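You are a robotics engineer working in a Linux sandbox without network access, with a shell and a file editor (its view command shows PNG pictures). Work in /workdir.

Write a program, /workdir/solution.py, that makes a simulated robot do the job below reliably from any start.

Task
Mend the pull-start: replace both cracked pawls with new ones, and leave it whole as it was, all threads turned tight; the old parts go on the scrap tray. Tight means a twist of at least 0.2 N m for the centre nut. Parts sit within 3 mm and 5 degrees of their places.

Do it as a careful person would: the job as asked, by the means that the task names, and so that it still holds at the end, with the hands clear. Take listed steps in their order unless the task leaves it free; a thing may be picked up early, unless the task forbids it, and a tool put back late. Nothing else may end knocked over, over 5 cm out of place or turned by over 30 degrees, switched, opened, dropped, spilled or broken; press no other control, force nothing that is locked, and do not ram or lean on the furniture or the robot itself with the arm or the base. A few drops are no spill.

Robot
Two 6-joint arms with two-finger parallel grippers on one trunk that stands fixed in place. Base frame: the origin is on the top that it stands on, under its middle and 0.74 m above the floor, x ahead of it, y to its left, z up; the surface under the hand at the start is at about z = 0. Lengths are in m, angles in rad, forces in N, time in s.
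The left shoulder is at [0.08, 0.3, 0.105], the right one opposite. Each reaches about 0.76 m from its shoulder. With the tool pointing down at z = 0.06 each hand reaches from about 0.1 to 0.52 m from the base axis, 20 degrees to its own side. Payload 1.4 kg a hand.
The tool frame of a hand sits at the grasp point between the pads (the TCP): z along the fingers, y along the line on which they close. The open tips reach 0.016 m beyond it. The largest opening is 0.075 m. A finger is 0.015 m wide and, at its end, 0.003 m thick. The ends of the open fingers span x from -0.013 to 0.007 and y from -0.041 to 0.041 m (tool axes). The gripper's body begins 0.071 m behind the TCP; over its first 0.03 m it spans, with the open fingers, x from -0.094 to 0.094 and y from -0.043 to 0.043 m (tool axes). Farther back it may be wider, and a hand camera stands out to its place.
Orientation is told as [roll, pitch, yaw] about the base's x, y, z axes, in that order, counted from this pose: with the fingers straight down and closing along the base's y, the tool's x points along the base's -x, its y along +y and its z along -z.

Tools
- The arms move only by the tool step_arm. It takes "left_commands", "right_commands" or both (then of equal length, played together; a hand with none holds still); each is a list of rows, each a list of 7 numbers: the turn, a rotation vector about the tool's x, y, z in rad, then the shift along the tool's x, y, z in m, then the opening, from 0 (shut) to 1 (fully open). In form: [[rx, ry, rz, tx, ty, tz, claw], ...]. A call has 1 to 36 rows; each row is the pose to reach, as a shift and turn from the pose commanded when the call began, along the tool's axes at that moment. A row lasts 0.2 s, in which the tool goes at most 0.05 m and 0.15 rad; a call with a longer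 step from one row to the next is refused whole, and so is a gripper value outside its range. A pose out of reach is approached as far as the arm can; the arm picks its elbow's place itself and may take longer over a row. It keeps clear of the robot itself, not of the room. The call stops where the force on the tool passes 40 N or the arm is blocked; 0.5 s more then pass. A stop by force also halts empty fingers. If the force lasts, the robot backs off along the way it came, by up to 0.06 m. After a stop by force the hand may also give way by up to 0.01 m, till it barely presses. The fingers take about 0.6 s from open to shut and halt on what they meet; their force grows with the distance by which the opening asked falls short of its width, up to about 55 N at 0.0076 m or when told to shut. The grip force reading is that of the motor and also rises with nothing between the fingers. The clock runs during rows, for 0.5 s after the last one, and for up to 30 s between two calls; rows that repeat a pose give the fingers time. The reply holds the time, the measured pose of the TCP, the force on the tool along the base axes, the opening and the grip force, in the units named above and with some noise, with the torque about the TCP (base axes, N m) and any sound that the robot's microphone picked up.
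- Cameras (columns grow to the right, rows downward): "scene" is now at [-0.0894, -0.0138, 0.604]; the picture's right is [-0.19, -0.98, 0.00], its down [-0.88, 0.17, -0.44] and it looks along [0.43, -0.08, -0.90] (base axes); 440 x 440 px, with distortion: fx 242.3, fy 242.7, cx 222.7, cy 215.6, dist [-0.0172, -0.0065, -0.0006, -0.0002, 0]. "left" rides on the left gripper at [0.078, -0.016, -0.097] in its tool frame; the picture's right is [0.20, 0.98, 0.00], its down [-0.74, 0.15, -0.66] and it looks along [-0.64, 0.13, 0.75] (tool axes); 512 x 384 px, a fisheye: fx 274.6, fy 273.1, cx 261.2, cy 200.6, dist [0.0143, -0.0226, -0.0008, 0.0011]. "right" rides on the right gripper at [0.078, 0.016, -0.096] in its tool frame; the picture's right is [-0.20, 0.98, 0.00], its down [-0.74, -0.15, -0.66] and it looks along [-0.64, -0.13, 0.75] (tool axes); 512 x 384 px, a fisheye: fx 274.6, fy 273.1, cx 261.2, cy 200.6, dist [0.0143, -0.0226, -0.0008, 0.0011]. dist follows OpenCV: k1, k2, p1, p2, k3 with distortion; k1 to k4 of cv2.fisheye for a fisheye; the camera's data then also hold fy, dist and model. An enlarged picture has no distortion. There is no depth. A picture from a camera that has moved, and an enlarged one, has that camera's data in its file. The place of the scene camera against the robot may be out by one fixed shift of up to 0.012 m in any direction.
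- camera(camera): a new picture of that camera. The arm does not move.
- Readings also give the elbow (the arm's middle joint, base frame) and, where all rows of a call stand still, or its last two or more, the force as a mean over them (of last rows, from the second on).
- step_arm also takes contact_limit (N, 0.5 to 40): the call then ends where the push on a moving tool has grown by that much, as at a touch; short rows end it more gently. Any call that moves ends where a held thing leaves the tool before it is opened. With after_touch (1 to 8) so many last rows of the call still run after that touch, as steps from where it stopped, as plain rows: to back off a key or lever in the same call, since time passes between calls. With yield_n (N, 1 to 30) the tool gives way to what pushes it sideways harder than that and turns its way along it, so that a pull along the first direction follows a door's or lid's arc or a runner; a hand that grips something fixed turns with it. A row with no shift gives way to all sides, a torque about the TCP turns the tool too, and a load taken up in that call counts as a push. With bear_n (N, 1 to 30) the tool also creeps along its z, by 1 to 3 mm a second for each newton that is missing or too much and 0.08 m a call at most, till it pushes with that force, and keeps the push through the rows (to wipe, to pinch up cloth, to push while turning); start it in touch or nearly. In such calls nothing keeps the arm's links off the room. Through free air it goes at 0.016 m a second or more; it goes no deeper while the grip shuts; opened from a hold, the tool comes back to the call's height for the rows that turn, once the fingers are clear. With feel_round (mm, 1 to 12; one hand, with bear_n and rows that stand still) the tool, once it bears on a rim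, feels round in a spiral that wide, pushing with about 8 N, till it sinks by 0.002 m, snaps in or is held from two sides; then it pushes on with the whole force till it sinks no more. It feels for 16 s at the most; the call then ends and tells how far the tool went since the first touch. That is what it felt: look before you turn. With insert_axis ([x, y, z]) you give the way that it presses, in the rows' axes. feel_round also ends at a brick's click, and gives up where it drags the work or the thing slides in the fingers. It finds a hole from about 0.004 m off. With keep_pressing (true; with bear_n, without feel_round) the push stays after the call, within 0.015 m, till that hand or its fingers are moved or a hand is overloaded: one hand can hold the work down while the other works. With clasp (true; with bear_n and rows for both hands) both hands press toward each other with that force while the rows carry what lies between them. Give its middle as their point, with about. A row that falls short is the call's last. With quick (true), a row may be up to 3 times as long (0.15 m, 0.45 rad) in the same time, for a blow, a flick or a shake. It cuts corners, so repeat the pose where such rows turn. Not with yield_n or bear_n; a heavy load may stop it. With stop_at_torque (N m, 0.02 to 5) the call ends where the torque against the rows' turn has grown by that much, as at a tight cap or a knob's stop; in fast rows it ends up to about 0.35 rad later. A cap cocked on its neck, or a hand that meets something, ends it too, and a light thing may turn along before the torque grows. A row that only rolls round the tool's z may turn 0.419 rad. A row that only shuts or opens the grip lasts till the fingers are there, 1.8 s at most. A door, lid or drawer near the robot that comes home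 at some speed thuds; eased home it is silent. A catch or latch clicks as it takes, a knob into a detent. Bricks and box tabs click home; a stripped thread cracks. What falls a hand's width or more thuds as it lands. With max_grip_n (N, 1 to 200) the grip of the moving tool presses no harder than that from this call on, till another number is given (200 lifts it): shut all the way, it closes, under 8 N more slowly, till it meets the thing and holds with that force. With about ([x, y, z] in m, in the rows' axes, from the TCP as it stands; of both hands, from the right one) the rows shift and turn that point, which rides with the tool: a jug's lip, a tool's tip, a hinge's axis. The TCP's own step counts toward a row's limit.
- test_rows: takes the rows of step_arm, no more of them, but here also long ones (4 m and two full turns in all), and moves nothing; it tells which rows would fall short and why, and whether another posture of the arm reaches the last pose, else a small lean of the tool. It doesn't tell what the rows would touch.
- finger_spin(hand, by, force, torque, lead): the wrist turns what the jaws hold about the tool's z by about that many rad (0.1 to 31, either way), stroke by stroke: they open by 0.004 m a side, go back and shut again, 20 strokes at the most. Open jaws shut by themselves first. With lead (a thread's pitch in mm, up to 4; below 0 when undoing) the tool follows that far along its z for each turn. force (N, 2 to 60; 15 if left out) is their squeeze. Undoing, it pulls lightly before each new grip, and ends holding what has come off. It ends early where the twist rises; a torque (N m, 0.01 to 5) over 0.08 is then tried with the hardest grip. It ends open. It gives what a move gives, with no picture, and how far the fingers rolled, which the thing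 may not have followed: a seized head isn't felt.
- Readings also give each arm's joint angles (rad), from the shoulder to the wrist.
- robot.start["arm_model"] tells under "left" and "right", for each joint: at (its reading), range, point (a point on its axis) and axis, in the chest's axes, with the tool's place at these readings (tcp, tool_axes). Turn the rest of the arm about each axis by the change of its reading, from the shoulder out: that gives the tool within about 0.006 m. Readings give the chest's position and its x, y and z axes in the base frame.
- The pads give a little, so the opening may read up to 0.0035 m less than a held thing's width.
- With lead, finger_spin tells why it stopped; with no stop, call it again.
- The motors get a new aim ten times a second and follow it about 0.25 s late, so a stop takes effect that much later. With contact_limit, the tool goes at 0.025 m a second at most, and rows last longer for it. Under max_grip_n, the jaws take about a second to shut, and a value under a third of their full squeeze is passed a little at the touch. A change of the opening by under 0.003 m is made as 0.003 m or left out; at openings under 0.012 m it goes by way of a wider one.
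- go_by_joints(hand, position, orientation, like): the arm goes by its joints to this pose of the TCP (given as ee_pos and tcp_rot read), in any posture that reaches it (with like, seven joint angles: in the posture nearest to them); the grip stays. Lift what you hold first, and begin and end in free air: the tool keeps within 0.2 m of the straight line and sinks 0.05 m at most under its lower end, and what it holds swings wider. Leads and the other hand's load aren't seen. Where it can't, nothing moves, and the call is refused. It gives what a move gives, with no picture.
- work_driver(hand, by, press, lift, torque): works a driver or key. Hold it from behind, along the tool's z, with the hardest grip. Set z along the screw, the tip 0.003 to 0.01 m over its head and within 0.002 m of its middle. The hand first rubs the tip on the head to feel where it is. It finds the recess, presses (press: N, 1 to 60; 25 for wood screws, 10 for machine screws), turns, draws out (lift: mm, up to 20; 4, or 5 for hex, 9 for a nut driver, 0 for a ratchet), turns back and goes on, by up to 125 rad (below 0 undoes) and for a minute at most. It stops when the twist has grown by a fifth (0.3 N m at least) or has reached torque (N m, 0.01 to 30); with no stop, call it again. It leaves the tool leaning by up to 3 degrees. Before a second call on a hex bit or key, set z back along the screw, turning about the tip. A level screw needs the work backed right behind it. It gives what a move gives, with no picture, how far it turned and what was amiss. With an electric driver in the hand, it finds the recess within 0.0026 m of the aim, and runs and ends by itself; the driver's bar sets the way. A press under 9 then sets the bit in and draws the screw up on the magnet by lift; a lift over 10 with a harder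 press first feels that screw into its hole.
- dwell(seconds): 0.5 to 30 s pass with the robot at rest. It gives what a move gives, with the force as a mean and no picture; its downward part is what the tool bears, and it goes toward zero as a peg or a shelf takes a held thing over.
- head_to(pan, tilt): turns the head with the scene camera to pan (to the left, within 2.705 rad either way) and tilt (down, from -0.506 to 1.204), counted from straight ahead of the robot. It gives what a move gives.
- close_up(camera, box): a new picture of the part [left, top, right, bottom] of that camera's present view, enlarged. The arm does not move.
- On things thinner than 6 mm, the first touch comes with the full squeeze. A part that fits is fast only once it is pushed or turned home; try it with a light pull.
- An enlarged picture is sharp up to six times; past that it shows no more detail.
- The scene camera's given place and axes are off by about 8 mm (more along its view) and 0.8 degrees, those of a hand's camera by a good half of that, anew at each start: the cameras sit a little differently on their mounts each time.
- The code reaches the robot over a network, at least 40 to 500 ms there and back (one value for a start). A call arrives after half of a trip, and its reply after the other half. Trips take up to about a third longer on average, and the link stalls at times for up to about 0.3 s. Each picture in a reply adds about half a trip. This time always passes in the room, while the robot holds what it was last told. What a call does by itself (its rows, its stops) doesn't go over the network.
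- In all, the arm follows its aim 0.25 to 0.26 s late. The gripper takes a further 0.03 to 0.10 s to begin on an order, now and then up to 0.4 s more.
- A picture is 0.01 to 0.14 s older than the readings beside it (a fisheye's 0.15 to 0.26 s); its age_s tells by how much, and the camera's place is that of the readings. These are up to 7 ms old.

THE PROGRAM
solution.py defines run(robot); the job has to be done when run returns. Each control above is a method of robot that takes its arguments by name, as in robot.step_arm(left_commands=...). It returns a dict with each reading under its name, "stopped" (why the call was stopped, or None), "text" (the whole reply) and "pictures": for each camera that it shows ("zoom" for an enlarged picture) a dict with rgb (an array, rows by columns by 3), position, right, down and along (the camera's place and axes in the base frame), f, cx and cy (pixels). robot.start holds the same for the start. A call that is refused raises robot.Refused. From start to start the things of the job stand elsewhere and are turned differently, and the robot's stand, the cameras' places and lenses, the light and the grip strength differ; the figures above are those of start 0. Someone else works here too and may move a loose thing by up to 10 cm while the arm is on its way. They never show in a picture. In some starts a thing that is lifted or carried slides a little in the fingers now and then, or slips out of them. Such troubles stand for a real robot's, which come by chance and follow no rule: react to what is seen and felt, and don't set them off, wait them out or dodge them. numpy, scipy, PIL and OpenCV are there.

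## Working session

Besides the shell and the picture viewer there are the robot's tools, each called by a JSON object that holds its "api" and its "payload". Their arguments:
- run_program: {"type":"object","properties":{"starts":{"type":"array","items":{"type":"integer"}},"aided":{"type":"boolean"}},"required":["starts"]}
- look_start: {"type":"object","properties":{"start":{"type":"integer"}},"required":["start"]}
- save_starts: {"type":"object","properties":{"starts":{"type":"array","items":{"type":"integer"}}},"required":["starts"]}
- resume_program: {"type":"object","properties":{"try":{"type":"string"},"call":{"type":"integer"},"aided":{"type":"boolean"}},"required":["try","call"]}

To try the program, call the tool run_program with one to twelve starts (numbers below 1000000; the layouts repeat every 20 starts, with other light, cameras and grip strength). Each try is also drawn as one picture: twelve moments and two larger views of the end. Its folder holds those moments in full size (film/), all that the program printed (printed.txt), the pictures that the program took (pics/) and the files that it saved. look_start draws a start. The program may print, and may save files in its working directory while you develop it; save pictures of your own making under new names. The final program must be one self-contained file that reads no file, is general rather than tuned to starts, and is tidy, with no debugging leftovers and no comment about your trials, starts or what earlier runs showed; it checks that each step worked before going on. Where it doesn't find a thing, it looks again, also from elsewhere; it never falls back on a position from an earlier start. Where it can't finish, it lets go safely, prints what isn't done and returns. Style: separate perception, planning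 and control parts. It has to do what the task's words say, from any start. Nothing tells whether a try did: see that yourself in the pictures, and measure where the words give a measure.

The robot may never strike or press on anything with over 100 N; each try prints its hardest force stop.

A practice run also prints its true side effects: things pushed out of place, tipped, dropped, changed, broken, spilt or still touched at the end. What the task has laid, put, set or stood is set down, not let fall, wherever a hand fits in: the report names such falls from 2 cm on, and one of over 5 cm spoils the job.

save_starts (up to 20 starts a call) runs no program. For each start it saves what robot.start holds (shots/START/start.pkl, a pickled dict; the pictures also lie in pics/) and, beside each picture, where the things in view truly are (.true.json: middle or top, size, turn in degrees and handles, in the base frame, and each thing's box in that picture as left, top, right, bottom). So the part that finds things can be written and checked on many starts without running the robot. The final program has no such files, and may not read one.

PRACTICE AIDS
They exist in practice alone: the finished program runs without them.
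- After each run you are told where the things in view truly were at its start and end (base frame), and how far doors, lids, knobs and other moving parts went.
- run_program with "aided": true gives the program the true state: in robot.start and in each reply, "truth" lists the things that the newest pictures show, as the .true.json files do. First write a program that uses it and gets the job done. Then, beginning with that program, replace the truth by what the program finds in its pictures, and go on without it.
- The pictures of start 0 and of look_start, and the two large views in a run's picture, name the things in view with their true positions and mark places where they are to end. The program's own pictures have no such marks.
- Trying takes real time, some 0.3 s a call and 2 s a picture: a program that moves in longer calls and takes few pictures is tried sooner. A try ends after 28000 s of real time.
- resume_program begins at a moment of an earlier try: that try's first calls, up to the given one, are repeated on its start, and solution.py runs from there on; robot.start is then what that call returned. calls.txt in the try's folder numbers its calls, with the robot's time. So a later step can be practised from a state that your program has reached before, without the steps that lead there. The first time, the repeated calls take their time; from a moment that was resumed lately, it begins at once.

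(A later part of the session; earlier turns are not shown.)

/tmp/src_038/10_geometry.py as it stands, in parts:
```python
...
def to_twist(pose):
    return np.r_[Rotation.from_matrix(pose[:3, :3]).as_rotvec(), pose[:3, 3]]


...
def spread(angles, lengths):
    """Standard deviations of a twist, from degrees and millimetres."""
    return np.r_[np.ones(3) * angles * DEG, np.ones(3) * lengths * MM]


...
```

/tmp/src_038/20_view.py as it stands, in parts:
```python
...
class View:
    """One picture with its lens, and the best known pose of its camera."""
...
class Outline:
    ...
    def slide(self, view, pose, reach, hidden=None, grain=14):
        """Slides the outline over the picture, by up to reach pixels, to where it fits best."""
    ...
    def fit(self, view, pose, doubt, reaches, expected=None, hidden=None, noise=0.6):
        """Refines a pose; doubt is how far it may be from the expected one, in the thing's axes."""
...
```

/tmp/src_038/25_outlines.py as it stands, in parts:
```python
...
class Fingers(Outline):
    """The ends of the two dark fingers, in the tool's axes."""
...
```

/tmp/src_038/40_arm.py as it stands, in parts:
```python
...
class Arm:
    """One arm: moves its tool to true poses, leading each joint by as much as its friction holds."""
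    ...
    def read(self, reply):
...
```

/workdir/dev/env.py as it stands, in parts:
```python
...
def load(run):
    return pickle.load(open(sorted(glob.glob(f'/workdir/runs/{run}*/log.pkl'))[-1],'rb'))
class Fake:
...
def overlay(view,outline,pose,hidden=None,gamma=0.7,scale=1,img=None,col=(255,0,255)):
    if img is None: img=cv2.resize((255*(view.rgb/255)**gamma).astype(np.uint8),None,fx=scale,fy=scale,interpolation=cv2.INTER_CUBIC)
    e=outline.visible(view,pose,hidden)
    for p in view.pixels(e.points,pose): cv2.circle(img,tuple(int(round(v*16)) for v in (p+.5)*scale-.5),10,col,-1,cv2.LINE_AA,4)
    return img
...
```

```bash
cd /workdir; ls runs/040_start918353/pics | grep png | tail -30 | tr '\n' ' '; echo; tail -45 runs/040_start918353/calls.txt | tr '\n' ';'; echo; cat src/50_eyes.py
```

```text
078_zoom.png 083_left.png 084_zoom.png 090_left.png 091_zoom.png 099_left.png 105_left.png 106_zoom.png 109_left.png 110_zoom.png 114_left.png 120_left.png 121_zoom.png 124_left.png 125_zoom.png 129_left.png 135_left.png 136_zoom.png 140_scene.png 141_zoom.png 142_right.png 144_scene.png 145_zoom.png 146_right.png 148_scene.png 149_zoom.png 150_right.png 152_scene.png 153_zoom.png 154_right.png 
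87 137.9 s close_up;88 142.4 s step_arm;89 142.6 s camera;90 142.9 s close_up;91 144.8 s step_arm;92 146.3 s step_arm;93 148.7 s step_arm;94 148.9 s camera;95 152.7 s step_arm;96 154.9 s step_arm;97 156.2 s step_arm;98 157.9 s step_arm;99 158.1 s camera;100 158.4 s close_up;101 163.5 s step_arm;102 163.7 s camera;103 164.0 s close_up;104 165.9 s step_arm;105 167.4 s step_arm;106 170.4 s step_arm;107 170.6 s camera;108 174.4 s step_arm;109 176.6 s step_arm;110 177.8 s step_arm;111 179.6 s step_arm;112 179.8 s camera;113 180.1 s close_up;114 184.3 s step_arm;115 187.8 s step_arm;116 188.0 s camera;117 188.3 s close_up;118 188.7 s camera;119 191.5 s step_arm;120 191.7 s camera;121 192.0 s close_up;122 192.3 s camera;123 195.8 s step_arm;124 196.0 s camera;125 196.3 s close_up;126 196.6 s camera;127 199.4 s step_arm;128 199.6 s camera;129 199.9 s close_up;130 200.2 s camera;131 203.7 s step_arm;


# ---------------------------------------------------------------------------------------------
# Perception: looking with the head and with the hands
# ---------------------------------------------------------------------------------------------

SURE = 0.6                         # the share of an outline that has to agree with the picture
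CLEAR = 0.9                        # a share that leaves no doubt about which way up a thing lies
LEANING = 8 * DEG                  # a thing that is tilted less is taken to lie level


def askew(first, second):
    return tilt_of(inverse(first) @ second) > 1.5 * LEANING


def blobs(mask, least):
    """The pixels (column, row) of each connected patch, the largest first."""
    labels, count = ndimage.label(mask)
    sizes = np.bincount(labels.ravel(), minlength=count + 1)
    order = [n for n in np.argsort(-sizes) if n and sizes[n] >= least]
    return [np.argwhere(labels == n)[:, ::-1] for n in order[:12]]


def is_green(view):
    r, g, b = np.moveaxis(view.rgb, -1, 0)
    return (g - b > 0.3 * g) & (g - r > 0.12 * g) & (g > 25)


def at_height(view, pose, point, height):
    """The pose, slid along the line of sight till a point that rides with it is at this height."""
    return shift(*(view.on_level(view.pixels(point), height) - point)) @ pose


def grounded(view, bench, kind, guess):
    """The guess, slid along the line of sight till it rests on something."""
    middle = kind.outline.middle
    pixel, point = view.pixels(middle, guess), carry(guess, middle)
    if kind.name in LOOSE_ON_STUD:
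        higher = view.on_level(pixel, LOOSE_ON_STUD[kind.name][2, 3] + middle[2])
        if bench.on_stud(higher):
            return flat(*(higher - middle))
    for _ in range(4):
        pose = bench.resting(kind, point, yaw_of(guess))
        centre = carry(pose, middle)
        point = np.r_[point[:2] + (view.on_level(pixel, centre[2]) - centre)[:2], centre[2]]
    return pose


def touching(view, bench, kind, pose):
    """A thing's pose, slid down the line of sight till it first comes to a floor."""
    foot = lowest_corner(kind, pose)
    for height in np.arange(60, -2, -2) * MM:
        floor = bench.floor(carry(at_height(view, pose, foot, height), kind.core))[0]
        if floor >= height:
            break
    return at_height(view, pose, foot, floor)


def fit_resting(view, kind, guess, hidden):
    """The fit of a thing that lies about as guessed."""
    tilt = 3 if tilt_of(guess) > LEANING else 0.2
    spin = 10 if kind.outline.period else 0.1
    height = 0.3 if view.pose[2, 3] > 0.4 else 3       # from afar a thing's size says little about its height
    fit = kind.outline.match(view, guess, spread([tilt, tilt, spin], [5, 5, height]), hidden=hidden)
    if kind is NUT and fit.support > 0.7 * SURE:
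        overturned = fit.pose @ turned_about(kind.outline.middle, ALONG * np.pi)
        if COLLAR.shows(view, overturned, hidden):
            return fit._replace(pose=overturned)
    return fit


def fit_tumbled(view, kind, guess, hidden, former=np.eye(4)):
    """The fit of a thing that lies about there in any attitude, told as upright as its kind allows.

    A round thing on its edge looks alike from both sides, and is taken to face as in its former pose.
    """
    fit, middle = kind.wire.find(view, guess, hidden), kind.outline.middle
    alike = [fit.pose @ turned_about(middle, ALONG * roll) for roll in np.arange(0, 6, kind.same_after)]
    pose = min(alike, key=tilt_of)
    if not kind.outline.period:
        if abs(pose[2, 2]) < 0.3 and pose[:3, 2] @ former[:3, 2] < -0.5:
            pose = pose @ turned_about(middle, ALONG * np.pi)
        pose = shift(*pose[:3, 3]) @ turn_between(UP, pose[:3, 2])
    note("   tumbled", kind.name, round(fit.support, 2), round(tilt_of(fit.pose) / DEG), carry(fit.pose, middle) / MM)  # DEV
    record("wire", name=kind.name, guess=guess, pose=fit.pose, support=fit.support)  # DEV
    return fit._replace(pose=pose)


class Camera:
    """Takes whole and enlarged pictures."""

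    def __init__(self, robot, name):
        self.robot, self.name = robot, name
        self.whole = View(robot.start["pictures"][name])

    def take(self):
        self.whole = View(self.robot.camera(camera=self.name)["pictures"][self.name])
        return self.whole

    def enlarge(self, point, radius):
        """A close-up round a point of the last whole picture."""
        size = self.whole.size
        half = np.clip(radius / MM * self.whole.pixels_per_mm(shift(*point)), size[0] / 12, size[1] / 2 - 1)
        middle = np.clip(self.whole.pixels(np.array(point)), half, size - half)
        box = [int(value) for value in np.r_[middle - half, middle + half]]
        view = View(self.robot.close_up(camera=self.name, box=box)["pictures"]["zoom"])
        view.pose = self.whole.pose @ inverse(self.whole.told_pose) @ view.told_pose
        record("view", name=self.name, view=pack(view))  # DEV
        return view

    def hidden(self):
        return None

    def scan(self, bench, kind, tiles, radius, known):
        """Yields the poses of things of a kind within the tiles, but the known ones.

        Those that lie level come first, then the tumbled ones in the order of their likeness.
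        """
        hidden, terrain, glimpses, known = self.hidden(), bench.terrain(2 * MM), [], list(known)

        def is_new(pose):
            core = pose @ shift(*kind.core)
            return (all(apart(core, other @ shift(*kind.core)) > 0.012 for other in known)
                    and terrain.under(core[None, :3, 3]) < 0.1)

        def examine(fitter, view, guess):
            rough = fitter(view, kind, guess, hidden) if is_new(guess) else Fit()
            if rough.support < 0.7 * SURE:
                return Fit()
            close = self.enlarge(guess[:3, 3], kind.outline.radius + 0.02)
            guess = guess if fitter is fit_resting else rough.pose
            fit = fitter(close, kind, guess, hidden)
            note("scan", self.name, kind.name, fitter.__name__, dm(to_twist(fit.pose)), round(fit.support, 2))  # DEV
            if fitter is fit_resting and tilt_of(fit.pose) < np.pi / 2:
                return fit
            return fit._replace(pose=touching(close, bench, kind, fit.pose))

        def resting():
            for tile in tiles:
                view = self.whole if kind is TRAY else self.enlarge(tile[:3, 3], radius + 0.02)
                for guess in kind.outline.search(view, tile, radius, hidden):
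                    glimpses.append((view, grounded(view, bench, kind, touching(view, bench, kind, guess))))
                    yield examine(fit_resting, *glimpses[-1])

        def tumbled():
            fits = []
            for glimpse in glimpses if kind.wire else []:
                fits.append(examine(fit_tumbled, *glimpse))
                if fits[-1].support > CLEAR:
                    yield fits.pop()
            yield from sorted((fit for fit in fits if fit.support > kind.wire.sure), key=lambda fit: -fit.support)

        for fit in chain(resting(), tumbled()):
            if fit.support > SURE and is_new(fit.pose):
                known.append(fit.pose)
                yield fit.pose


class Head(Camera):
    """The scene camera, whose pose is put right by the rim."""

    def __init__(self, robot):
        super().__init__(robot, "scene")
        self.error = np.eye(4)

    def take(self):
        view = super().take()
        view.pose = view.told_pose @ self.error
        return view

    def find_housing(self):
        """The pose of the housing, level and with its foot on the table's plane."""
        view = self.take()
        patches = blobs(ndimage.binary_closing(is_green(view), iterations=2), 60)
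        for patch in patches[:4]:
            points = view.on_level(patch, Rim.height)[:, :2]
            low, high = points.min(0), points.max(0)
            if not 0.11 < (high - low).max() < 0.24:
                continue
            close = self.enlarge(np.r_[(low + high) / 2, Rim.height], 0.115)
            fit = self._fit_rim(close, (low + high) / 2)
            if fit.support > 0.6:
                housing = flat(*fit.pose[:2, 3], 0, yaw_of(fit.pose))
                self.error = inverse(close.told_pose) @ housing @ inverse(fit.pose) @ close.pose
                view.pose = view.told_pose @ self.error
                return housing
        return None

    def angles(self):
        """Yields at once, and then after each of two turns of the head, to see from elsewhere."""
        yield
        for pan, tilt in ((-0.3, 1.1), (0.15, 1.0)):
            self.robot.head_to(pan=pan, tilt=tilt)
            yield

    def find(self, bench, kind, near, known):
        """Yields the poses of things of a kind, other than the known ones, starting near a pose."""
        self.take()
        tiles = [bench.board @ shift(x, y, BOARD_TOP) for x in (-0.13, 0.09) for y in (-0.26, 0, 0.26)]
        return self.scan(bench, kind, sorted(tiles, key=lambda tile: apart(tile, near)), 0.14, known)

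    @staticmethod
    def _fit_rim(view, middle):
        points = view.on_level(np.argwhere(is_green(view))[:, ::-1], Rim.height)[:, :2]
        for width in (0.03, 0.015, 0.008, 0.005):
            offsets = points - middle
            miss = np.linalg.norm(offsets, axis=1) - (Rim.inner + Rim.outer) / 2
            near = np.abs(miss) < width
            if near.sum() < 50:
                return Fit()
            middle = middle + np.linalg.lstsq(unit(offsets[near]), miss[near], rcond=None)[0]
        lugs = ((points - middle) @ [1, 1j])[(miss > 0.008) & (miss < 0.025)]
        third = np.angle(np.sum(unit(lugs[:, None]) ** 3)) / 3
        fits = [RIM.fit(view, flat(*middle, 0, third + k * 120 * DEG), spread(1.5, 12), (8, 5, 3, 2))
                for k in range(3)]
        # Of the three lugs, the first is the one with the green rope guide beyond it.
        guide = [sample(view.shade("green"), view.pixels([[[0.096, 0, 0.028]]], fit.pose)).item() for fit in fits]
        return fits[int(np.argmax(guide))]


class Hand(Camera):
    """An arm's camera.  Each whole picture that shows the rim corrects the arm's calibration."""

    def __init__(self, arm, bench):
        super().__init__(arm.robot, arm.side)
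        self.arm, self.bench, self.housing = arm, bench, bench.housing
        self.calibrated = False

    def hidden(self):
        return behind_fingers(self.whole.pose @ inverse(self.arm.mount), self.arm.opening, self.whole.pose[:3, 3])

    def find_fingers(self, view, reach):
        """Measures where the camera sits on the hand; false if the fingers are not made out."""
        view.pose, fingers = self.arm.mount, Fingers(self.arm.opening)
        fit = fingers.fit(view, fingers.slide(view, np.eye(4), reach), spread(0.3, 5), (6, 4, 3, 2), np.eye(4))
        note("fingers", self.name, dm(to_twist(fit.pose)), round(fit.support, 2))  # DEV
        if fit.support > SURE:
            self.arm.mount = inverse(fit.pose) @ self.arm.mount
        return fit.support > SURE

    def look(self):
        """A whole picture; true if the rim in it has put the arm's pose right."""
        arm, view = self.arm, self.take()
        view.pose = arm.pose @ arm.mount
        seen = self._sight_rim(view)
        view.pose = arm.pose @ arm.mount
        record("view", name=self.name, view=pack(view), joints=arm.joints, opening=arm.opening, mount=arm.mount, seen=seen)  # DEV
        return seen

    def locate(self, thing):
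        """Sees just where a thing lies that should be near the fingers."""
        if not self.look() and thing.carrier is self.housing:
            raise Lost(self.housing)
        kind, hidden = thing.kind, self.hidden()
        view = self.enlarge(thing.middle, kind.outline.radius + 18 * MM)
        if thing.carrier is None:
            hidden = behind_rim(self.housing.pose, view.pose[:3, 3], hidden)
        guesses = kind.outline.search(view, levelled(thing.pose, kind.outline.middle), 18 * MM, hidden)[:3]
        if thing.carrier is None:
            guesses = [grounded(view, self.bench, kind, guess) for guess in guesses]
        best = max((fit_resting(view, kind, guess, hidden) for guess in guesses),
                   key=lambda fit: fit.support, default=Fit())
        if guesses: note("locate", kind.name, dm(to_twist(inverse(thing.pose) @ best.pose)), round(best.support, 2), round(tilt_of(best.pose) / DEG))  # DEV
        record("fit", what="locate", name=kind.name, guess=thing.pose, pose=best.pose, support=best.support, housing=self.housing.pose)  # DEV
        resting, doubtful = best, best.support < (CLEAR if kind is NEW_PAWL else SURE)
        if kind.wire and (doubtful or askew(best.pose, thing.pose)):
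            other = max((fit_tumbled(view, kind, guess, hidden, thing.pose) for guess in guesses[:1] + [thing.pose]),
                        key=lambda fit: fit.support)
            if other.support > kind.wire.sure and (best.support < SURE or askew(best.pose, other.pose)):
                best = other
        if best.support < SURE or kind is TRAY and abs(yaw_of(inverse(thing.pose) @ best.pose)) > 10 * DEG:
            raise Lost(thing)
        thing.lost_at = []
        self.bench.put(thing, best.pose)
        if thing.carrier is None and kind is not TRAY and best is resting:
            thing.settle(self._sight_floor(thing), None)

    def measure_held(self, part):
        """Sees, after a look, how the part sits between the pads; false if it is not made out."""
        outline, hidden = part.kind.outline, self.hidden()
        view = self.enlarge(part.middle, outline.radius + 10 * MM)
        square = turn(UP * (0 if outline.period else yaw_of(inverse(part.local) @ POINTING_DOWN)))
        expected = part.pose @ square
        fits = []
        for pitch in np.array([0, 12, -12, 25, -25]) * DEG:
            start = expected @ turn([0, pitch, 0])
            for pose in (start, outline.slide(view, start, 7 * view.pixels_per_mm(start), hidden)):
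                fits.append(outline.match(view, pose, spread([0.7, 6, 0.7], [3, 0.5, 3]), start, hidden, 2.5))
            fit = max(fits, key=lambda fit: fit.support)
            if fit.support > 0.8:
                break
        note("held", part.kind.name, len(fits), dm(to_twist(inverse(expected) @ fit.pose)), round(fit.support, 2))  # DEV
        record("fit", what="held", name=part.kind.name, guess=expected, pose=fit.pose, support=fit.support, housing=self.housing.pose)  # DEV
        if fit.support > SURE:
            part.settle(fit.pose @ inverse(square), self.arm)
        return fit.support > SURE

    def _sight_floor(self, part):
        """Puts the arm's height right by a part that lies on the bench; returns the part's pose as it then is."""
        arm, pose, point = self.arm, part.pose, lowest_corner(part.kind, part.pose)
        miss, tool = self.bench.floor(point)[0] - point[2], arm.pose
        if abs(miss) > 8 * MM or abs(self.bench.inside_board(point)[0]) < 0.008:
            return pose
        to_tool = twist_map(inverse(tool) @ shift(*point))
        arm.calibration.sighted(arm.joints, raised(tool, miss),
                                to_tool @ np.diag(spread(20, [200, 200, 0.8]) ** 2) @ to_tool.T)
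        note("   floor", round(miss / MM, 1), dm(to_twist(inverse(tool) @ arm.pose)))  # DEV
        return arm.pose @ inverse(tool) @ pose

    def _sight_rim(self, view):
        arm, housing = self.arm, self.housing.pose
        tool, hidden = arm.pose, self.hidden()
        if self.housing.touched and self.calibrated and apart(tool, housing) > 0.1:
            return False
        to_housing = twist_map(inverse(housing) @ tool)
        doubt = np.sqrt(np.diag(to_housing @ arm.calibration.doubt(arm.joints) @ to_housing.T))
        if self.housing.touched:
            doubt = np.hypot(doubt, spread([0, 0, 4], [3, 3, 0]))
        unsure = 3 * doubt[3:].max() / MM * view.pixels_per_mm(housing)
        start = housing
        if unsure > 4:
            start = RIM.slide(view, housing, min(unsure, 45), hidden)
        reaches, doubt = (9, 6, 4, 2.5, 1.5) if unsure > 8 else (5, 3, 1.5), 2 * doubt + spread(0.2, 1)
        fit = RIM.fit(view, start, doubt, reaches, housing, hidden, noise=0.5)
        if self.housing.touched:
            turned = RIM.fit(view, RIM.spin(view, fit.pose, 58 * DEG, hidden), doubt, (5, 3, 1.5), None, hidden, 0.5)
            note("   spin", len(fit.pixels), len(turned.pixels), round(yaw_of(inverse(fit.pose) @ turned.pose) / DEG, 1))  # DEV
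            fit = turned if len(turned.pixels) > len(fit.pixels) + 7 else fit
        note("rim", self.name, round(unsure, 1), len(fit.pixels), round(fit.support, 2), dm(to_twist(inverse(tool) @ housing @ inverse(fit.pose) @ tool)))  # DEV
        if len(fit.pixels) < 50 or fit.support < 0.7:
            return False
        if self.housing.touched:
            axis = carry(fit.pose, (0, 0, Rim.height))
            housing = self.housing.pose = flat(*axis[:2], 0, yaw_of(fit.pose))
            self.housing.touched = False
        to_tool = np.linalg.inv(to_housing)
        cover = to_tool @ np.linalg.inv(fit.information + np.diag(spread(20, 100) ** -2.0)) @ to_tool.T
        arm.calibration.sighted(arm.joints, housing @ inverse(fit.pose) @ tool,
                                cover + np.diag(spread(0.05, 0.05) ** 2))
        record("sighting", side=self.name, joints=arm.joints, tool=housing @ inverse(fit.pose) @ tool, cover=cover)  # DEV
        return True
```

```bash
cd /workdir && sed -n 1,140p src/70_handler.py
```

```text
# ---------------------------------------------------------------------------------------------
# Control: taking parts, setting them down and seating them
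# ---------------------------------------------------------------------------------------------

class Handler:
    """Brings parts to their destinations with either hand, and finds them again when they are lost."""
    GRIP_FORCE = 30

    def __init__(self, head, arms, bench):
        self.head, self.bench = head, bench
        self.hands = [Hand(arm, bench) for arm in arms]
        self.planner = Planner(bench, self.hands)
        self.at_work = None            # the hand that is over the bench
        self.helper = None             # the hand that holds the housing for it

    # -- Getting about

    def load(self, hand):
        return next((thing for thing in self.bench.things if thing.carrier is hand.arm), None)

    def travel(self, hand, goal, opening=None):
        part = self.load(hand)
        done = hand.arm.follow(self.planner.way(hand.arm, goal, part, opening), opening)
        self.check_hold(hand)
        if not done:
            raise Hindered(f"the {hand.name} arm was stopped on its way")

    def check_hold(self, hand):
        part = self.load(hand)
        if part is not None and hand.arm.opening < part.width - 4.5 * MM:
            print(f"The {part.kind.name} slipped out of the {hand.name} hand.")
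            self.bench.put_down(part)
            self.bench.housing.touched |= part.carrier is self.bench.housing
            hand.arm.follow(hand.arm.route(raised(hand.arm.pose, 0.015)), part.width + PLAY)
            raise Lost(part)

    def stand_back(self):
        """Takes the hands back to their own sides.  One that carries a part keeps it and stays at work."""
        while self.at_work is not None:
            hand = self.at_work
            if hand.arm.squeezes and self.load(hand) is None:
                hand.arm.set_opening(hand.arm.opening + PLAY)
            self.travel(hand, parking_pose(hand.arm))
            if self.load(hand) is not None:
                return
            self.at_work, self.helper = self.helper, None

    def park(self):
        """Sets a carried part down and takes the hands back."""
        if self.at_work is not None and self.load(self.at_work) is not None:
            self.set_aside(self.at_work, self.load(self.at_work))
        self.stand_back()

    def use(self, hand):
        """Gives the bench over to this hand."""
        if self.at_work is not hand:
            self.park()
            self.at_work = hand
        if not hand.calibrated:
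            self.calibrate(hand)

    def calibrate(self, hand):
        """Starts afresh, with looks at the fingers and at the rim from several sides."""
        arm, housing = hand.arm, self.bench.housing
        side = np.sign(arm.foot[1, 3])
        for aside, yaw in ((0.16, 15), (0.18, 55), (0.15, 0), (0.19, 35)):
            arm.calibration, arm.mount = Calibration(arm.linkage), arm.told_mount
            x, y = housing.pose[:2, 3]
            self.travel(hand, flat(x - 0.025, y + side * aside, 0.125, -side * yaw * DEG) @ POINTING_DOWN, 0.045)
            self.survey_housing()
            housing.touched = False
            found = hand.find_fingers(hand.take(), 22)
            if not (found and hand.find_fingers(hand.enlarge((0, 0, 4 * MM), 0.04), 12) and hand.look()):
                continue
            distance, sightings = apart(arm.foot, housing.pose), 0
            spot = arm.foot @ turn(UP * arm.bearing(housing.pose)) @ shift(min(distance, 0.36), 0, 0.113)
            for roll in np.array([1, 0, -1]) * (90 if distance < 0.38 else 55) * DEG:
                self.travel(hand, spot @ turn(UP * roll) @ POINTING_DOWN)
                sightings += hand.look()
            if sightings >= 2:
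                hand.calibrated = True
                return
        raise Trouble(f"the {hand.name} hand does not make out its fingers and the housing")

    # -- Finding things

    def survey_housing(self):
        """Checks with the head whether the housing has been moved."""
        housing, pose = self.bench.housing, self.head.find_housing()
        if pose is not None: note("survey", dm(to_twist(inverse(housing.pose) @ pose))[2:5], housing.touched)  # DEV
        if pose is not None and np.abs(to_twist(inverse(pose) @ housing.pose) / spread(2.5, 4)).max() > 1:
            housing.pose, housing.touched = pose, True
        return pose is not None

    def survey_tray(self):
        """Checks with the head whether the tray has been moved."""
        tray = self.bench.tray
        pose = next(self.head.find(self.bench, TRAY, tray.pose, []), tray.pose)
        note("tray", dm(to_twist(inverse(tray.pose) @ pose))[2:5])  # DEV
        if apart(pose, tray.pose) > 0.015:
            self.bench.put(tray, pose)

    def find_again(self, thing):
        """Clears the head's view and searches the bench; a hand that has lost the housing is calibrated anew."""
        housing, loser = self.bench.housing, self.at_work
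        self.stand_back()
        if thing is not self.bench.tray:
            self.survey_tray()
        if thing is housing:
            if not any(self.survey_housing() for _ in self.head.angles()):
                raise Trouble("the housing is not to be found")
            self.park()
            for hand in self.hands:
                hand.calibrated &= hand is not loser
            return
        thing.lost_at.append(thing.pose)
        near, *leads = thing.lost_at
        pose = next((pose for pose in self.sightings(thing, near)
                     if sum(apart(pose, lead) < 0.015 for lead in leads) < 2), None)
        if pose is None:
            raise Trouble(f"the {thing.kind.name} is not to be found where a hand can take it")
        if apart(pose, thing.pose) > 0.02:
            thing.missed = []
        self.bench.put(thing, pose)

    def sightings(self, thing, near):
        """Yields where a lost thing is seen: by the head, by a hand from two sides, and by the turned head."""
        known = [other.pose for other in self.bench.things if other is not thing and other.kind is thing.kind]
        for number, _ in enumerate(self.head.angles()):
            self.survey_housing()
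            yield from self.head.find(self.bench, thing.kind, near, known)
            if number == 0:
                self.park()
                yield from self.close_sightings(thing.kind, near, known)
                self.park()

    def close_sightings(self, kind, near, known):
        bench = self.bench
```

```bash
cd /workdir && python3 - <<'E'
from PIL import Image
W=Image.new('RGB',(1024,768))
for i,n in enumerate((142,146,150,154)):
    W.paste(Image.open(f'runs/040_start918353/pics/{n}_right.png'),(i%2*512,i//2*384))
W.save('/tmp/f1.png')
E
cat runs/040_start918353/pics/142_right.json; cat dev/env.py; sed -n 1,110p src/40_arm.py
```

```text
{"position": [0.17, -0.0657, 0.2279], "right": [-0.0521, 0.9984, 0.0232], "down": [0.742, 0.0231, 0.6699], "along": [0.6683, 0.0521, -0.742], "f": 274.6, "cx": 261.2, "cy": 200.6, "fy": 273.1, "dist": [0.0143, -0.0226, -0.0008, 0.0011], "model": "fisheye", "age_s": 0.195}import sys,glob; sys.path.insert(0,'/workdir/dev')
import build
exec(compile(build.source(),'src','exec'))
from mont import mont
def load(run):
    return pickle.load(open(sorted(glob.glob(f'/workdir/runs/{run}*/log.pkl'))[-1],'rb'))
class Fake:
    def __init__(s,start): s.start=start
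def overlay(view,outline,pose,hidden=None,gamma=0.7,scale=1,img=None,col=(255,0,255)):
    if img is None: img=cv2.resize((255*(view.rgb/255)**gamma).astype(np.uint8),None,fx=scale,fy=scale,interpolation=cv2.INTER_CUBIC)
    e=outline.visible(view,pose,hidden)
    for p in view.pixels(e.points,pose): cv2.circle(img,tuple(int(round(v*16)) for v in (p+.5)*scale-.5),10,col,-1,cv2.LINE_AA,4)
    return img
def rectify(view,pose,xs,ys,res=0.1e-3,gamma=0.7,grid=None):
    X,Y=np.meshgrid(np.arange(xs[0],xs[1],res),np.arange(ys[1],ys[0],-res))
    P=view.pixels(np.stack([X,Y,0*X],-1),pose).astype(np.float32)
    img=cv2.remap((255*(view.rgb/255)**gamma).astype(np.uint8),P[...,0],P[...,1],cv2.INTER_CUBIC)
    if grid:
        for gx in np.arange(np.ceil(xs[0]/grid)*grid,xs[1],grid):
            for gy in np.arange(np.ceil(ys[0]/grid)*grid,ys[1],grid):
                cv2.circle(img,(int(round((gx-xs[0])/res)),int(round((ys[1]-gy)/res))),2 if abs(gx)>1e-9 and abs(gy)>1e-9 else 3,(0,255,255),-1)
    return img
def views(run):
    return [(unpack(e['view']),e) for e in load(run)['log'] if e['kind']=='view']


# ---------------------------------------------------------------------------------------------
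# Control: the arms
# ---------------------------------------------------------------------------------------------

JOINTS = [0, 1, 3, 4, 5, 6]        # the third of the seven readings belongs to no joint


class Linkage:
    """An arm's geometry, as the robot's own readings have it."""

    def __init__(self, start, side):
        model, chest = start["arm_model"][side], np.array(start["chest position"])
        self.rest = np.array(model["at"])[JOINTS]
        self.limits = np.array(model["range"])[JOINTS]
        self.points = np.array(model["point"])[JOINTS] + chest
        self.axes = unit(np.array(model["axis"])[JOINTS])
        self.tool = pose_of(square_up(np.array(model["tool_axes"]).T), np.array(model["tcp"]) + chest)

    def chain(self, joints):
        """The tool's pose, and a point on each joint's axis with that axis."""
        pose, points, axes = np.eye(4), np.empty((6, 3)), np.empty((6, 3))
        for n, (point, axis, angle) in enumerate(zip(self.points, self.axes, joints - self.rest)):
            points[n], axes[n] = carry(pose, point), pose[:3, :3] @ axis
            step = turn(axis * angle)
            step[:3, 3] = point - step[:3, :3] @ point
            pose = pose @ step
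        return pose @ self.tool, points, axes

    def pose(self, joints):
        return self.chain(joints)[0]

    def jacobian(self, joints):
        pose, points, axes = self.chain(joints)
        return np.vstack([axes.T, np.cross(axes, pose[:3, 3] - points).T])

    def weight_torques(self, joints):
        """Roughly what the arm's own weight asks of each joint, in N m."""
        pose, points, axes = self.chain(joints)
        middles = np.vstack([(points[1:4] + points[2:5]) / 2, points[5], carry(pose, (-0.03, 0, -0.1))])
        weights = np.outer([1.4, 1.0, 0.45, 0.4, 0.8], -9.81 * UP)
        return np.array([np.cross(middles[max(n - 1, 0):] - points[n], weights[max(n - 1, 0):]).sum(0)
                         @ axes[n] for n in range(6)])

    def solve(self, goal, joints, pose=None):
        """The joint angles near these that bring the tool to the goal, or None."""
        for _ in range(25):
            now = (pose or self.pose)(joints)
            miss = np.r_[to_twist(goal @ inverse(now))[:3], goal[:3, 3] - now[:3, 3]]
            if np.abs(miss).max() < 1e-5:
                return joints
            jacobian = self.jacobian(joints)
            step = np.linalg.solve(jacobian.T @ jacobian + 1e-6 * np.eye(6), jacobian.T @ miss)
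            joints = joints + step / max(1.0, np.abs(step).max() / 0.5)
        return None

    def refine(self, joints, told):
        """The joint angles that agree best with their own coarse readings and the tool's."""
        now, weights = self.pose(joints), 1 / spread(0.06, 0.08)
        miss = np.r_[to_twist(told @ inverse(now))[:3], told[:3, 3] - now[:3, 3]]
        system = np.vstack([weights[:, None] * self.jacobian(joints), np.eye(6) / (0.07 * DEG)])
        return joints + np.linalg.lstsq(system, np.r_[weights * miss, np.zeros(6)], rcond=None)[0]

    def margin(self, joints):
        return min((joints - self.limits[:, 0]).min(), (self.limits[:, 1] - joints).min())


class Calibration:
    """A Kalman filter for where the tool truly is, given the joints' readings.

    Its state: the joints' zero errors, their give under weight, the pose of the arm's foot, the
    pose of the hand on the wrist, and a small drift that only holds near the last sighting.
    """
    DRIFT = spread([0.12, 0.12, 0.25], 0.4)

    def __init__(self, linkage):
        self.linkage = linkage
        self.state = np.r_[np.zeros(6), np.array([0, 0.1, 0.15, 1.1, 0.8, 0]) * DEG, np.zeros(18)]
        self.cover = np.diag(np.r_[np.full(6, 1.8 * DEG), np.array([0.01, 0.1, 0.15, 0.4, 0.5, 0.01]) * DEG,
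                                   spread([0.4, 0.4, 1.0], [10, 10, 3]), spread(0.4, 1.0), self.DRIFT] ** 2)

    def pose(self, joints, state=None):
        zero, give, foot, hand, drift = np.split(self.state if state is None else state, 5)
        bent = joints + zero + give * self.linkage.weight_torques(joints)
        return from_twist(foot) @ self.linkage.pose(bent) @ from_twist(hand + drift)

    def _slopes(self, joints):
        back = inverse(self.pose(joints))
        return np.stack([to_twist(back @ self.pose(joints, self.state + nudge))
                         for nudge in np.eye(30) * 1e-6], -1) / 1e-6

    def doubt(self, joints):
        """The covariance of the tool's pose, in its own axes."""
        slopes = self._slopes(joints)
        return slopes @ self.cover @ slopes.T

    def moved(self, joint_travel):
        keep = 0.9 * np.exp(-joint_travel / 0.3)
        self.state[24:] *= keep
        self.cover[24:] *= keep
        self.cover[:, 24:] *= keep
        self.cover[24:, 24:] += (1 - keep ** 2) * np.diag(self.DRIFT ** 2)

    def sighted(self, joints, tool, cover):
        """Takes in a measured pose of the tool, with its covariance in the tool's axes."""
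        slopes = self._slopes(joints)
        miss = to_twist(inverse(self.pose(joints)) @ tool)
        gain = self.cover @ slopes.T @ np.linalg.inv(slopes @ self.cover @ slopes.T + cover)
        self.state += gain @ miss
```

View /tmp/f1.png

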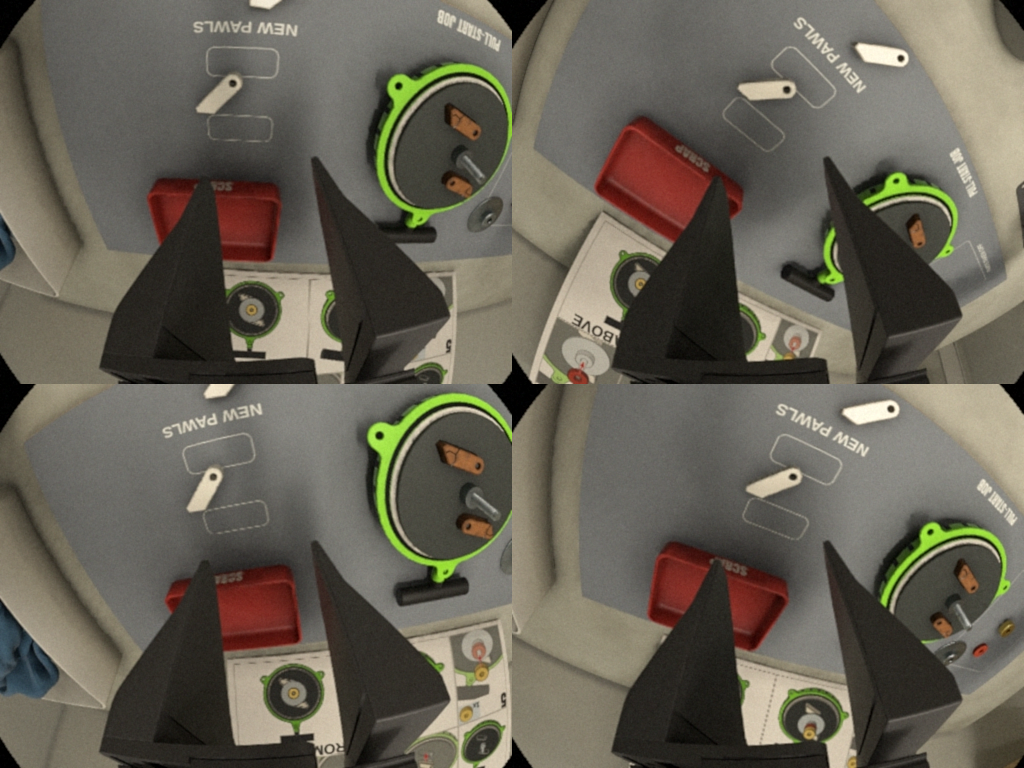

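{"api": "save_starts", "payload": {"starts": [918353,604204,918347]}}

```text
shots/918353: start.pkl, pics/000_scene.true.json, pics/000_right.true.json, pics/000_left.true.json
shots/604204: start.pkl, pics/000_scene.true.json, pics/000_right.true.json, pics/000_left.true.json
shots/918347: start.pkl, pics/000_scene.true.json, pics/000_right.true.json, pics/000_left.true.json
```

```bash
cd /workdir && sed -n 110,175p src/40_arm.py; grep -h "^fingers" runs/0[23]*/notes.txt | awk '{print $2}' | sort | uniq -c
```

```text
        self.state += gain @ miss
        self.cover = (np.eye(30) - gain @ slopes) @ self.cover


def twist_map(pose):
    """Turns a twist in the axes of a frame at this pose into the same motion in the outer axes."""
    rotation = pose[:3, :3]
    return np.block([[rotation, np.zeros((3, 3))], [np.cross(pose[:3, 3], rotation.T).T, rotation]])


class Arm:
    """One arm: moves its tool to true poses, leading each joint by as much as its friction holds."""
    ROWS, ROW_SHIFT, ROW_TURN = 36, 30 * MM, 0.12
    STRETCHED = 0.3                # the elbow's angle at which the arm is all but straight
    CAMERA_ROOM = 78 * MM          # the robot keeps the hand's camera about this far from the upper arm
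    STIFFNESS = np.array([70, 70, 70, 10, 10, 7.5])        # of the joints, in N m a radian

    def __init__(self, robot, side):
        self.robot, self.side = robot, side
        self.linkage = Linkage(robot.start, side)
        self.calibration = Calibration(self.linkage)
        self.joints = self.linkage.rest
        self.read(robot.start)
        self.aim = self.joints
        self.claw = 1.0
        self.lead = np.outer([-1, 1], [0.006, 0.007, 0.007, 0.007, 0.005, 0.008])
        self.told_mount = inverse(self.told) @ View(robot.start["pictures"][side]).told_pose
        self.mount = self.told_mount

    def read(self, reply):
        self.reply = reply
        self.told = (shift(*reply[self.side + "_ee_pos"])
                     @ pose_of(Rotation.from_euler("xyz", reply[self.side + "_tcp_rot"]).as_matrix())
                     @ POINTING_DOWN)
        joints = self.linkage.refine(np.array(reply[self.side + "_joint angles"])[JOINTS], self.told)
        self.calibration.moved(np.abs(joints - self.joints).max())
        self.joints = joints
        self.opening = reply[self.side + "_grip_width"]
        self.force = np.array(reply[self.side + "_ft_force"])
        self.moment = np.array(reply[self.side + "_moment"])
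        return reply

    @property
    def pose(self):
        return self.calibration.pose(self.joints)

    @property
    def neutral(self):
        return self.lead.mean(0)

    @property
    def squeezes(self):
        return self.claw * FULL_OPENING < self.opening - 1.5 * MM

    @property
    def foot(self):
        return shift(*self.linkage.points[0, :2])

    def bearing(self, pose):
        """The direction in which a pose lies from the arm's foot."""
        return np.arctan2(pose[1, 3] - self.foot[1, 3], pose[0, 3] - self.foot[0, 3])

    def roll(self, tool):
        """How far a downward tool is turned away from its bearing."""
        return wrap(yaw_of(tool @ POINTING_DOWN) - self.bearing(tool))

    118 left
     53 right
```

```bash
cd /workdir && cat > /tmp/ff.py <<'E'
exec(open('/workdir/dev/env.py').read())
import json
from PIL import Image
def pic(f):
    d=json.load(open(f[:-4]+'.json')); d['rgb']=np.array(Image.open(f).convert('RGB')); return View(d)
st=pickle.load(open('/workdir/shots/918353/start.pkl','rb'))
arm=Arm(Fake(st),'right'); print(arm.opening, dm(to_twist(arm.told_mount)))
ims=[]
for n in (142,146,150,154):
    v=pic(f'/workdir/runs/040_start918353/pics/{n}_right.png'); v.pose=arm.told_mount
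    for op in (0.044,0.045,0.046,0.047,0.048):
        F=Fingers(op); s=F.slide(v,np.eye(4),22); fit=F.fit(v,s,spread(0.3,5),(6,4,3,2),np.eye(4))
        print(n,op,dm(to_twist(s)),dm(to_twist(fit.pose)),round(fit.support,2))
        if op==0.045:
            im=overlay(v,F,np.eye(4),scale=3,col=(0,255,255)); im=overlay(v,F,s,img=im,scale=3,col=(255,255,0)); im=overlay(v,F,fit.pose,img=im,scale=3); ims.append(im[350:1000,400:1300])
Image.fromarray(np.vstack([np.hstack(ims[:2]),np.hstack(ims[2:])])).save('/tmp/f2.png')
E
python3 /tmp/ff.py; grep -h "^fingers" runs/0[23]*/notes.txt | awk '{print $NF}' | sort -n | uniq -c | tr '\n' ';'; sed -n 175,318p src/40_arm.py
```

```text
0.0749 [-29.38 -36.23  96.86  77.77  16.58 -96.66]
142 0.044 [0.   0.   0.   0.58 3.2  0.92] [-0.07 -0.09  0.31  3.17  3.41 -4.38] 0.6
142 0.045 [0.   0.   0.   0.58 3.2  0.92] [-0.06 -0.1   0.41  1.76  3.12 -2.12] 0.6
142 0.046 [0.   0.   0.   0.72 2.46 0.93] [-0.05 -0.12  0.47  0.28  2.84  0.23] 0.6
142 0.047 [0.   0.   0.   0.14 2.34 0.45] [-0.02 -0.12  0.54 -0.99  2.54  2.24] 0.61
142 0.048 [0.   0.   0.   0.28 1.6  0.47] [ 0.18 -0.08 -0.1   5.36  1.06 -8.35] 0.95
146 0.044 [ 0.    0.    0.   -0.14  3.83  0.42] [ 0.15 -0.13  0.26 -0.49  3.93  1.03] 0.49
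146 0.045 [ 0.    0.    0.   -0.14  3.83  0.42] [ 0.16 -0.14  0.33 -2.04  3.67  3.48] 0.48
146 0.046 [ 0.    0.    0.   -1.28  3.59 -0.55] [ 0.48 -0.11 -0.19  1.38  2.64 -2.53] 0.59
146 0.047 [ 0.    0.    0.   -0.44  2.22 -0.03] [ 0.5  -0.12 -0.18 -0.06  2.36 -0.3 ] 0.6
146 0.048 [0.   0.   0.   1.73 0.36 1.43] [ 0.09 -0.09 -0.04  5.26  1.04 -8.12] 0.78
150 0.044 [ 0.    0.    0.   -0.14  3.83  0.42] [ 0.05 -0.13  0.41  0.35  3.83  0.05] 0.52
150 0.045 [ 0.    0.    0.   -0.14  3.83  0.42] [ 0.03 -0.14  0.51 -1.26  3.57  2.64] 0.52
150 0.046 [ 0.    0.    0.   -0.58  2.97 -0.04] [ 0.05 -0.08  0.24  3.32  2.39 -4.7 ] 0.52
150 0.047 [0.   0.   0.   2.75 1.34 2.37] [  0.24  -0.05  -0.18   6.82   1.34 -10.62] 0.9
150 0.048 [0.   0.   0.   1.01 0.98 0.95] [ 0.26 -0.04 -0.14  5.41  1.05 -8.4 ] 0.91
154 0.044 [0.   0.   0.   0.44 3.95 0.9 ] [-0.01 -0.09  0.39  1.43  3.67 -1.72] 0.53
154 0.045 [0.   0.   0.   0.58 3.2  0.92] [-0.01 -0.11  0.48 -0.01  3.38  0.61] 0.51
154 0.046 [0.   0.   0.   3.93 1.58 3.29] [-0.26 -0.06  0.15  6.26  2.25 -1.59] 0.46
154 0.047 [0.   0.   0.   2.75 1.34 2.37] [  0.19  -0.06  -0.1    6.73   1.37 -10.6 ] 0.99
154 0.048 [0.   0.   0.   1.73 0.36 1.43] [ 0.17 -0.1  -0.08  5.34  1.06 -8.39] 0.99
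      1 0.47;      1 0.51;      1 0.52;      1 0.74;      2 0.75;      1 0.76;      2 0.77;      1 0.78;      1 0.8;      1 0.81;      4 0.82;      4 0.83;      2 0.84;      1 0.85;      2 0.86;      3 0.87;      5 0.88;      2 0.89;      6 0.9;     31 0.91;     29 0.92;      3 0.93;      2 0.95;      1 0.96;      4 0.97;      1 0.99;     59 1.0;
    def solve(self, goal, near=None):
        """Joint angles for a true pose; the wrist is first turned the way that stays in its range."""
        if near is None:
            near = self.linkage.rest + np.r_[self.bearing(goal) * self.linkage.axes[0, 2], 0, 0, 0, 0,
                                             self.roll(goal) * self.linkage.axes[5, 2]]
        return self.linkage.solve(goal, near, self.calibration.pose)

    def margin(self, goal):
        """How far the joints stay from their limits at this pose, or the camera from the upper arm."""
        hopeful = apart(goal, self.foot) < 0.6 and abs(self.roll(goal)) < 135 * DEG
        joints = self.solve(goal) if hopeful else None
        if joints is None:
            return -1.0
        tool, (_, shoulder, elbow, *_), _ = self.linkage.chain(joints)
        gap = np.linalg.norm(np.linspace(shoulder, elbow, 20) - carry(tool, self.told_mount[:3, 3]), axis=1).min()
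        return min(self.linkage.margin(joints), joints[2] - self.STRETCHED, 15 * (gap - self.CAMERA_ROOM))

    def within_limits(self, joints):
        return np.clip(joints, *(self.linkage.limits + [0.003, -0.003]).T)

    def in_short_steps(self, aims, longest):
        """The aims within the joints' limits, with more between those that are too far apart for one row."""
        steps = [self.aim]
        for aim in map(self.within_limits, aims):
            last, count = steps[-1], 1
            while self.longest_step(np.linspace(last, aim, count + 1)) > longest:
                count += 1
            if count > 1: note("   split", count, len(steps))  # DEV
            steps.extend(np.linspace(last, aim, count + 1)[1:])
        return steps[1:]

    def play(self, aims, opening=None, **options):
        """Sends joint aims, a row each."""
        claw = self.claw if opening is None else opening / FULL_OPENING
        aims = self.in_short_steps(aims, 3.6 if options.get("quick") else 1.2)
        for first in range(0, len(aims), self.ROWS):
            back, part = inverse(self.linkage.pose(self.aim)), aims[first:first + self.ROWS]
            rows = [[float(value) for value in np.r_[to_twist(back @ self.linkage.pose(aim)), claw]] for aim in part]
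            before = self.joints  # DEV
            wall = time.time()  # DEV
            try:
                self.read(self.robot.step_arm(**{self.side + "_commands": rows}, **options))
            except self.robot.Refused as refusal:
                raise Hindered(f"a move of the {self.side} arm was refused ({refusal})") from refusal
            self.aim, self.claw = part[-1], claw
            record("play", wall=time.time() - wall, now=wall, side=self.side, before=before, aims=np.array(part), q=self.joints, F=self.force, M=self.moment, w=self.opening, lead=self.lead.copy(), t=self.reply["time_s"], stopped=self.reply["stopped"], text=self.reply["text"], pose=self.pose)  # DEV
            if self.reply["stopped"]:
                self.aim = self.joints
                return False
        return True

    def within_reach(self, goal):
        """The goal, drawn a little toward the arm's foot if it is too far out, and its joint angles."""
        inward = unit((self.foot - goal)[:3, 3] * [1, 1, 0])
        for pull in np.arange(0, 0.06, 0.004):
            nearer = shift(*pull * inward) @ goal
            joints = self.solve(nearer)
            if joints is not None and self.linkage.margin(joints) > -0.2:
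                if pull: note("   drawn in", pull)  # DEV
                return nearer, joints
        raise Hindered(f"the {self.side} arm cannot reach a place")

    def route(self, goal, pace=1.0, since=None):
        """Joint angles, a row apart, along the straight way to the goal."""
        since = self.joints if since is None else since
        start, (goal, end) = self.calibration.pose(since), self.within_reach(goal)
        length = np.linalg.norm(goal[:3, 3] - start[:3, 3])
        rows = int(max(length / self.ROW_SHIFT / pace, 1))
        while True:
            route = [since]
            for share in np.arange(1, rows + 1) / rows:
                near = since + share * (end - since)
                pose = self.calibration.pose(near)
                pose[:3, 3] = start[:3, 3] + share * (goal[:3, 3] - start[:3, 3])
                joints = self.solve(pose, near)
                route.append(near if joints is None else joints)
            excess = self.longest_step(route)
            if excess <= 1 or rows > 3 * self.ROWS:
                return route[1:]
            rows = int(rows * excess) + 1

    def longest_step(self, route):
        """The longest step along a route, as a share of what a row may take."""
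        poses = [self.linkage.pose(self.within_limits(joints)) for joints in route]
        steps = np.array([to_twist(inverse(a) @ b) for a, b in zip(poses, poses[1:])])
        return max(np.linalg.norm(steps[:, :3], axis=1).max() / self.ROW_TURN,
                   np.linalg.norm(steps[:, 3:], axis=1).max() / (1.3 * self.ROW_SHIFT))

    def led(self, route):
        """The aims that take the joints along a route in spite of their friction, and their last ways."""
        way, aims = np.zeros(6), []
        for step, joints in zip(np.diff([self.joints] + route, axis=0), route):
            way = np.where(np.abs(step) > 0.0004, np.sign(step), way)
            aims.append(joints + self.neutral + way * (self.lead[1] - self.neutral))
        return aims, way

    def pressing(self, force):
        """By how much the joints have to be led for the tool to press straight down with this force."""
        return -force * self.linkage.jacobian(self.joints)[5] / self.STIFFNESS

    def follow(self, route, opening=None, free=True):
        """Runs through the joint angles and comes to rest on the last, with the motors slack."""
        aims, way = self.led(route)
        aims += [aims[-1]] * 2 + [route[-1] + self.neutral]
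        done = self.play(aims, opening)
        short = self.within_limits(route[-1]) - self.joints
        if done and free and np.abs(short).max() > 0.04:
            self.aim = self.joints + self.neutral
        elif done and free:
            learnt = 0.6 * np.clip(short, -0.006, 0.006) * np.array([way < 0, way > 0])
            self.lead = np.clip(self.lead + learnt, [[-0.022], [-0.004]], [[0.004], [0.022]])
        return done

    def move(self, goal, opening=None, pace=1.0):
        """Moves straight through free air."""
        return self.follow(self.route(goal, pace), opening)

    def home_in(self, goal, within):
        """Corrects the pose till the tool point is that near the goal."""
        for _ in range(5):
            miss = to_twist(inverse(self.pose) @ goal)
            askew = np.linalg.norm(miss[:3]) > 0.8 * DEG
            if np.linalg.norm(miss[3:]) < within and not askew:
                break
            if askew or np.linalg.norm(miss[3:]) > 5 * MM:
                route = self.route(goal)
            else:
                step = np.linalg.solve(self.linkage.jacobian(self.joints)[3:, :3], goal[:3, 3] - self.pose[:3, 3])
                route = [self.joints + np.r_[step, 0, 0, 0]]
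            if not self.follow(route):
                break
        note("   home", _, dm(to_twist(inverse(self.pose) @ goal)))  # DEV

    def lower(self, goal, pace=0.15):
        """Goes down to a pose where it may meet something; returns by how much it stays above it."""
        near = raised(goal, 12 * MM)
        route = self.route(near, 0.3) if self.pose[2, 3] > near[2, 3] + 8 * MM else []
        self.follow(route + self.route(goal, pace, route[-1] if route else None), free=False)
        note("   lower", round((self.pose[2, 3] - goal[2, 3]) / MM, 1), self.force)  # DEV
        return self.pose[2, 3] - goal[2, 3]

    def set_opening(self, opening, **options):
        self.play([self.aim] * 2, opening, **options)
```

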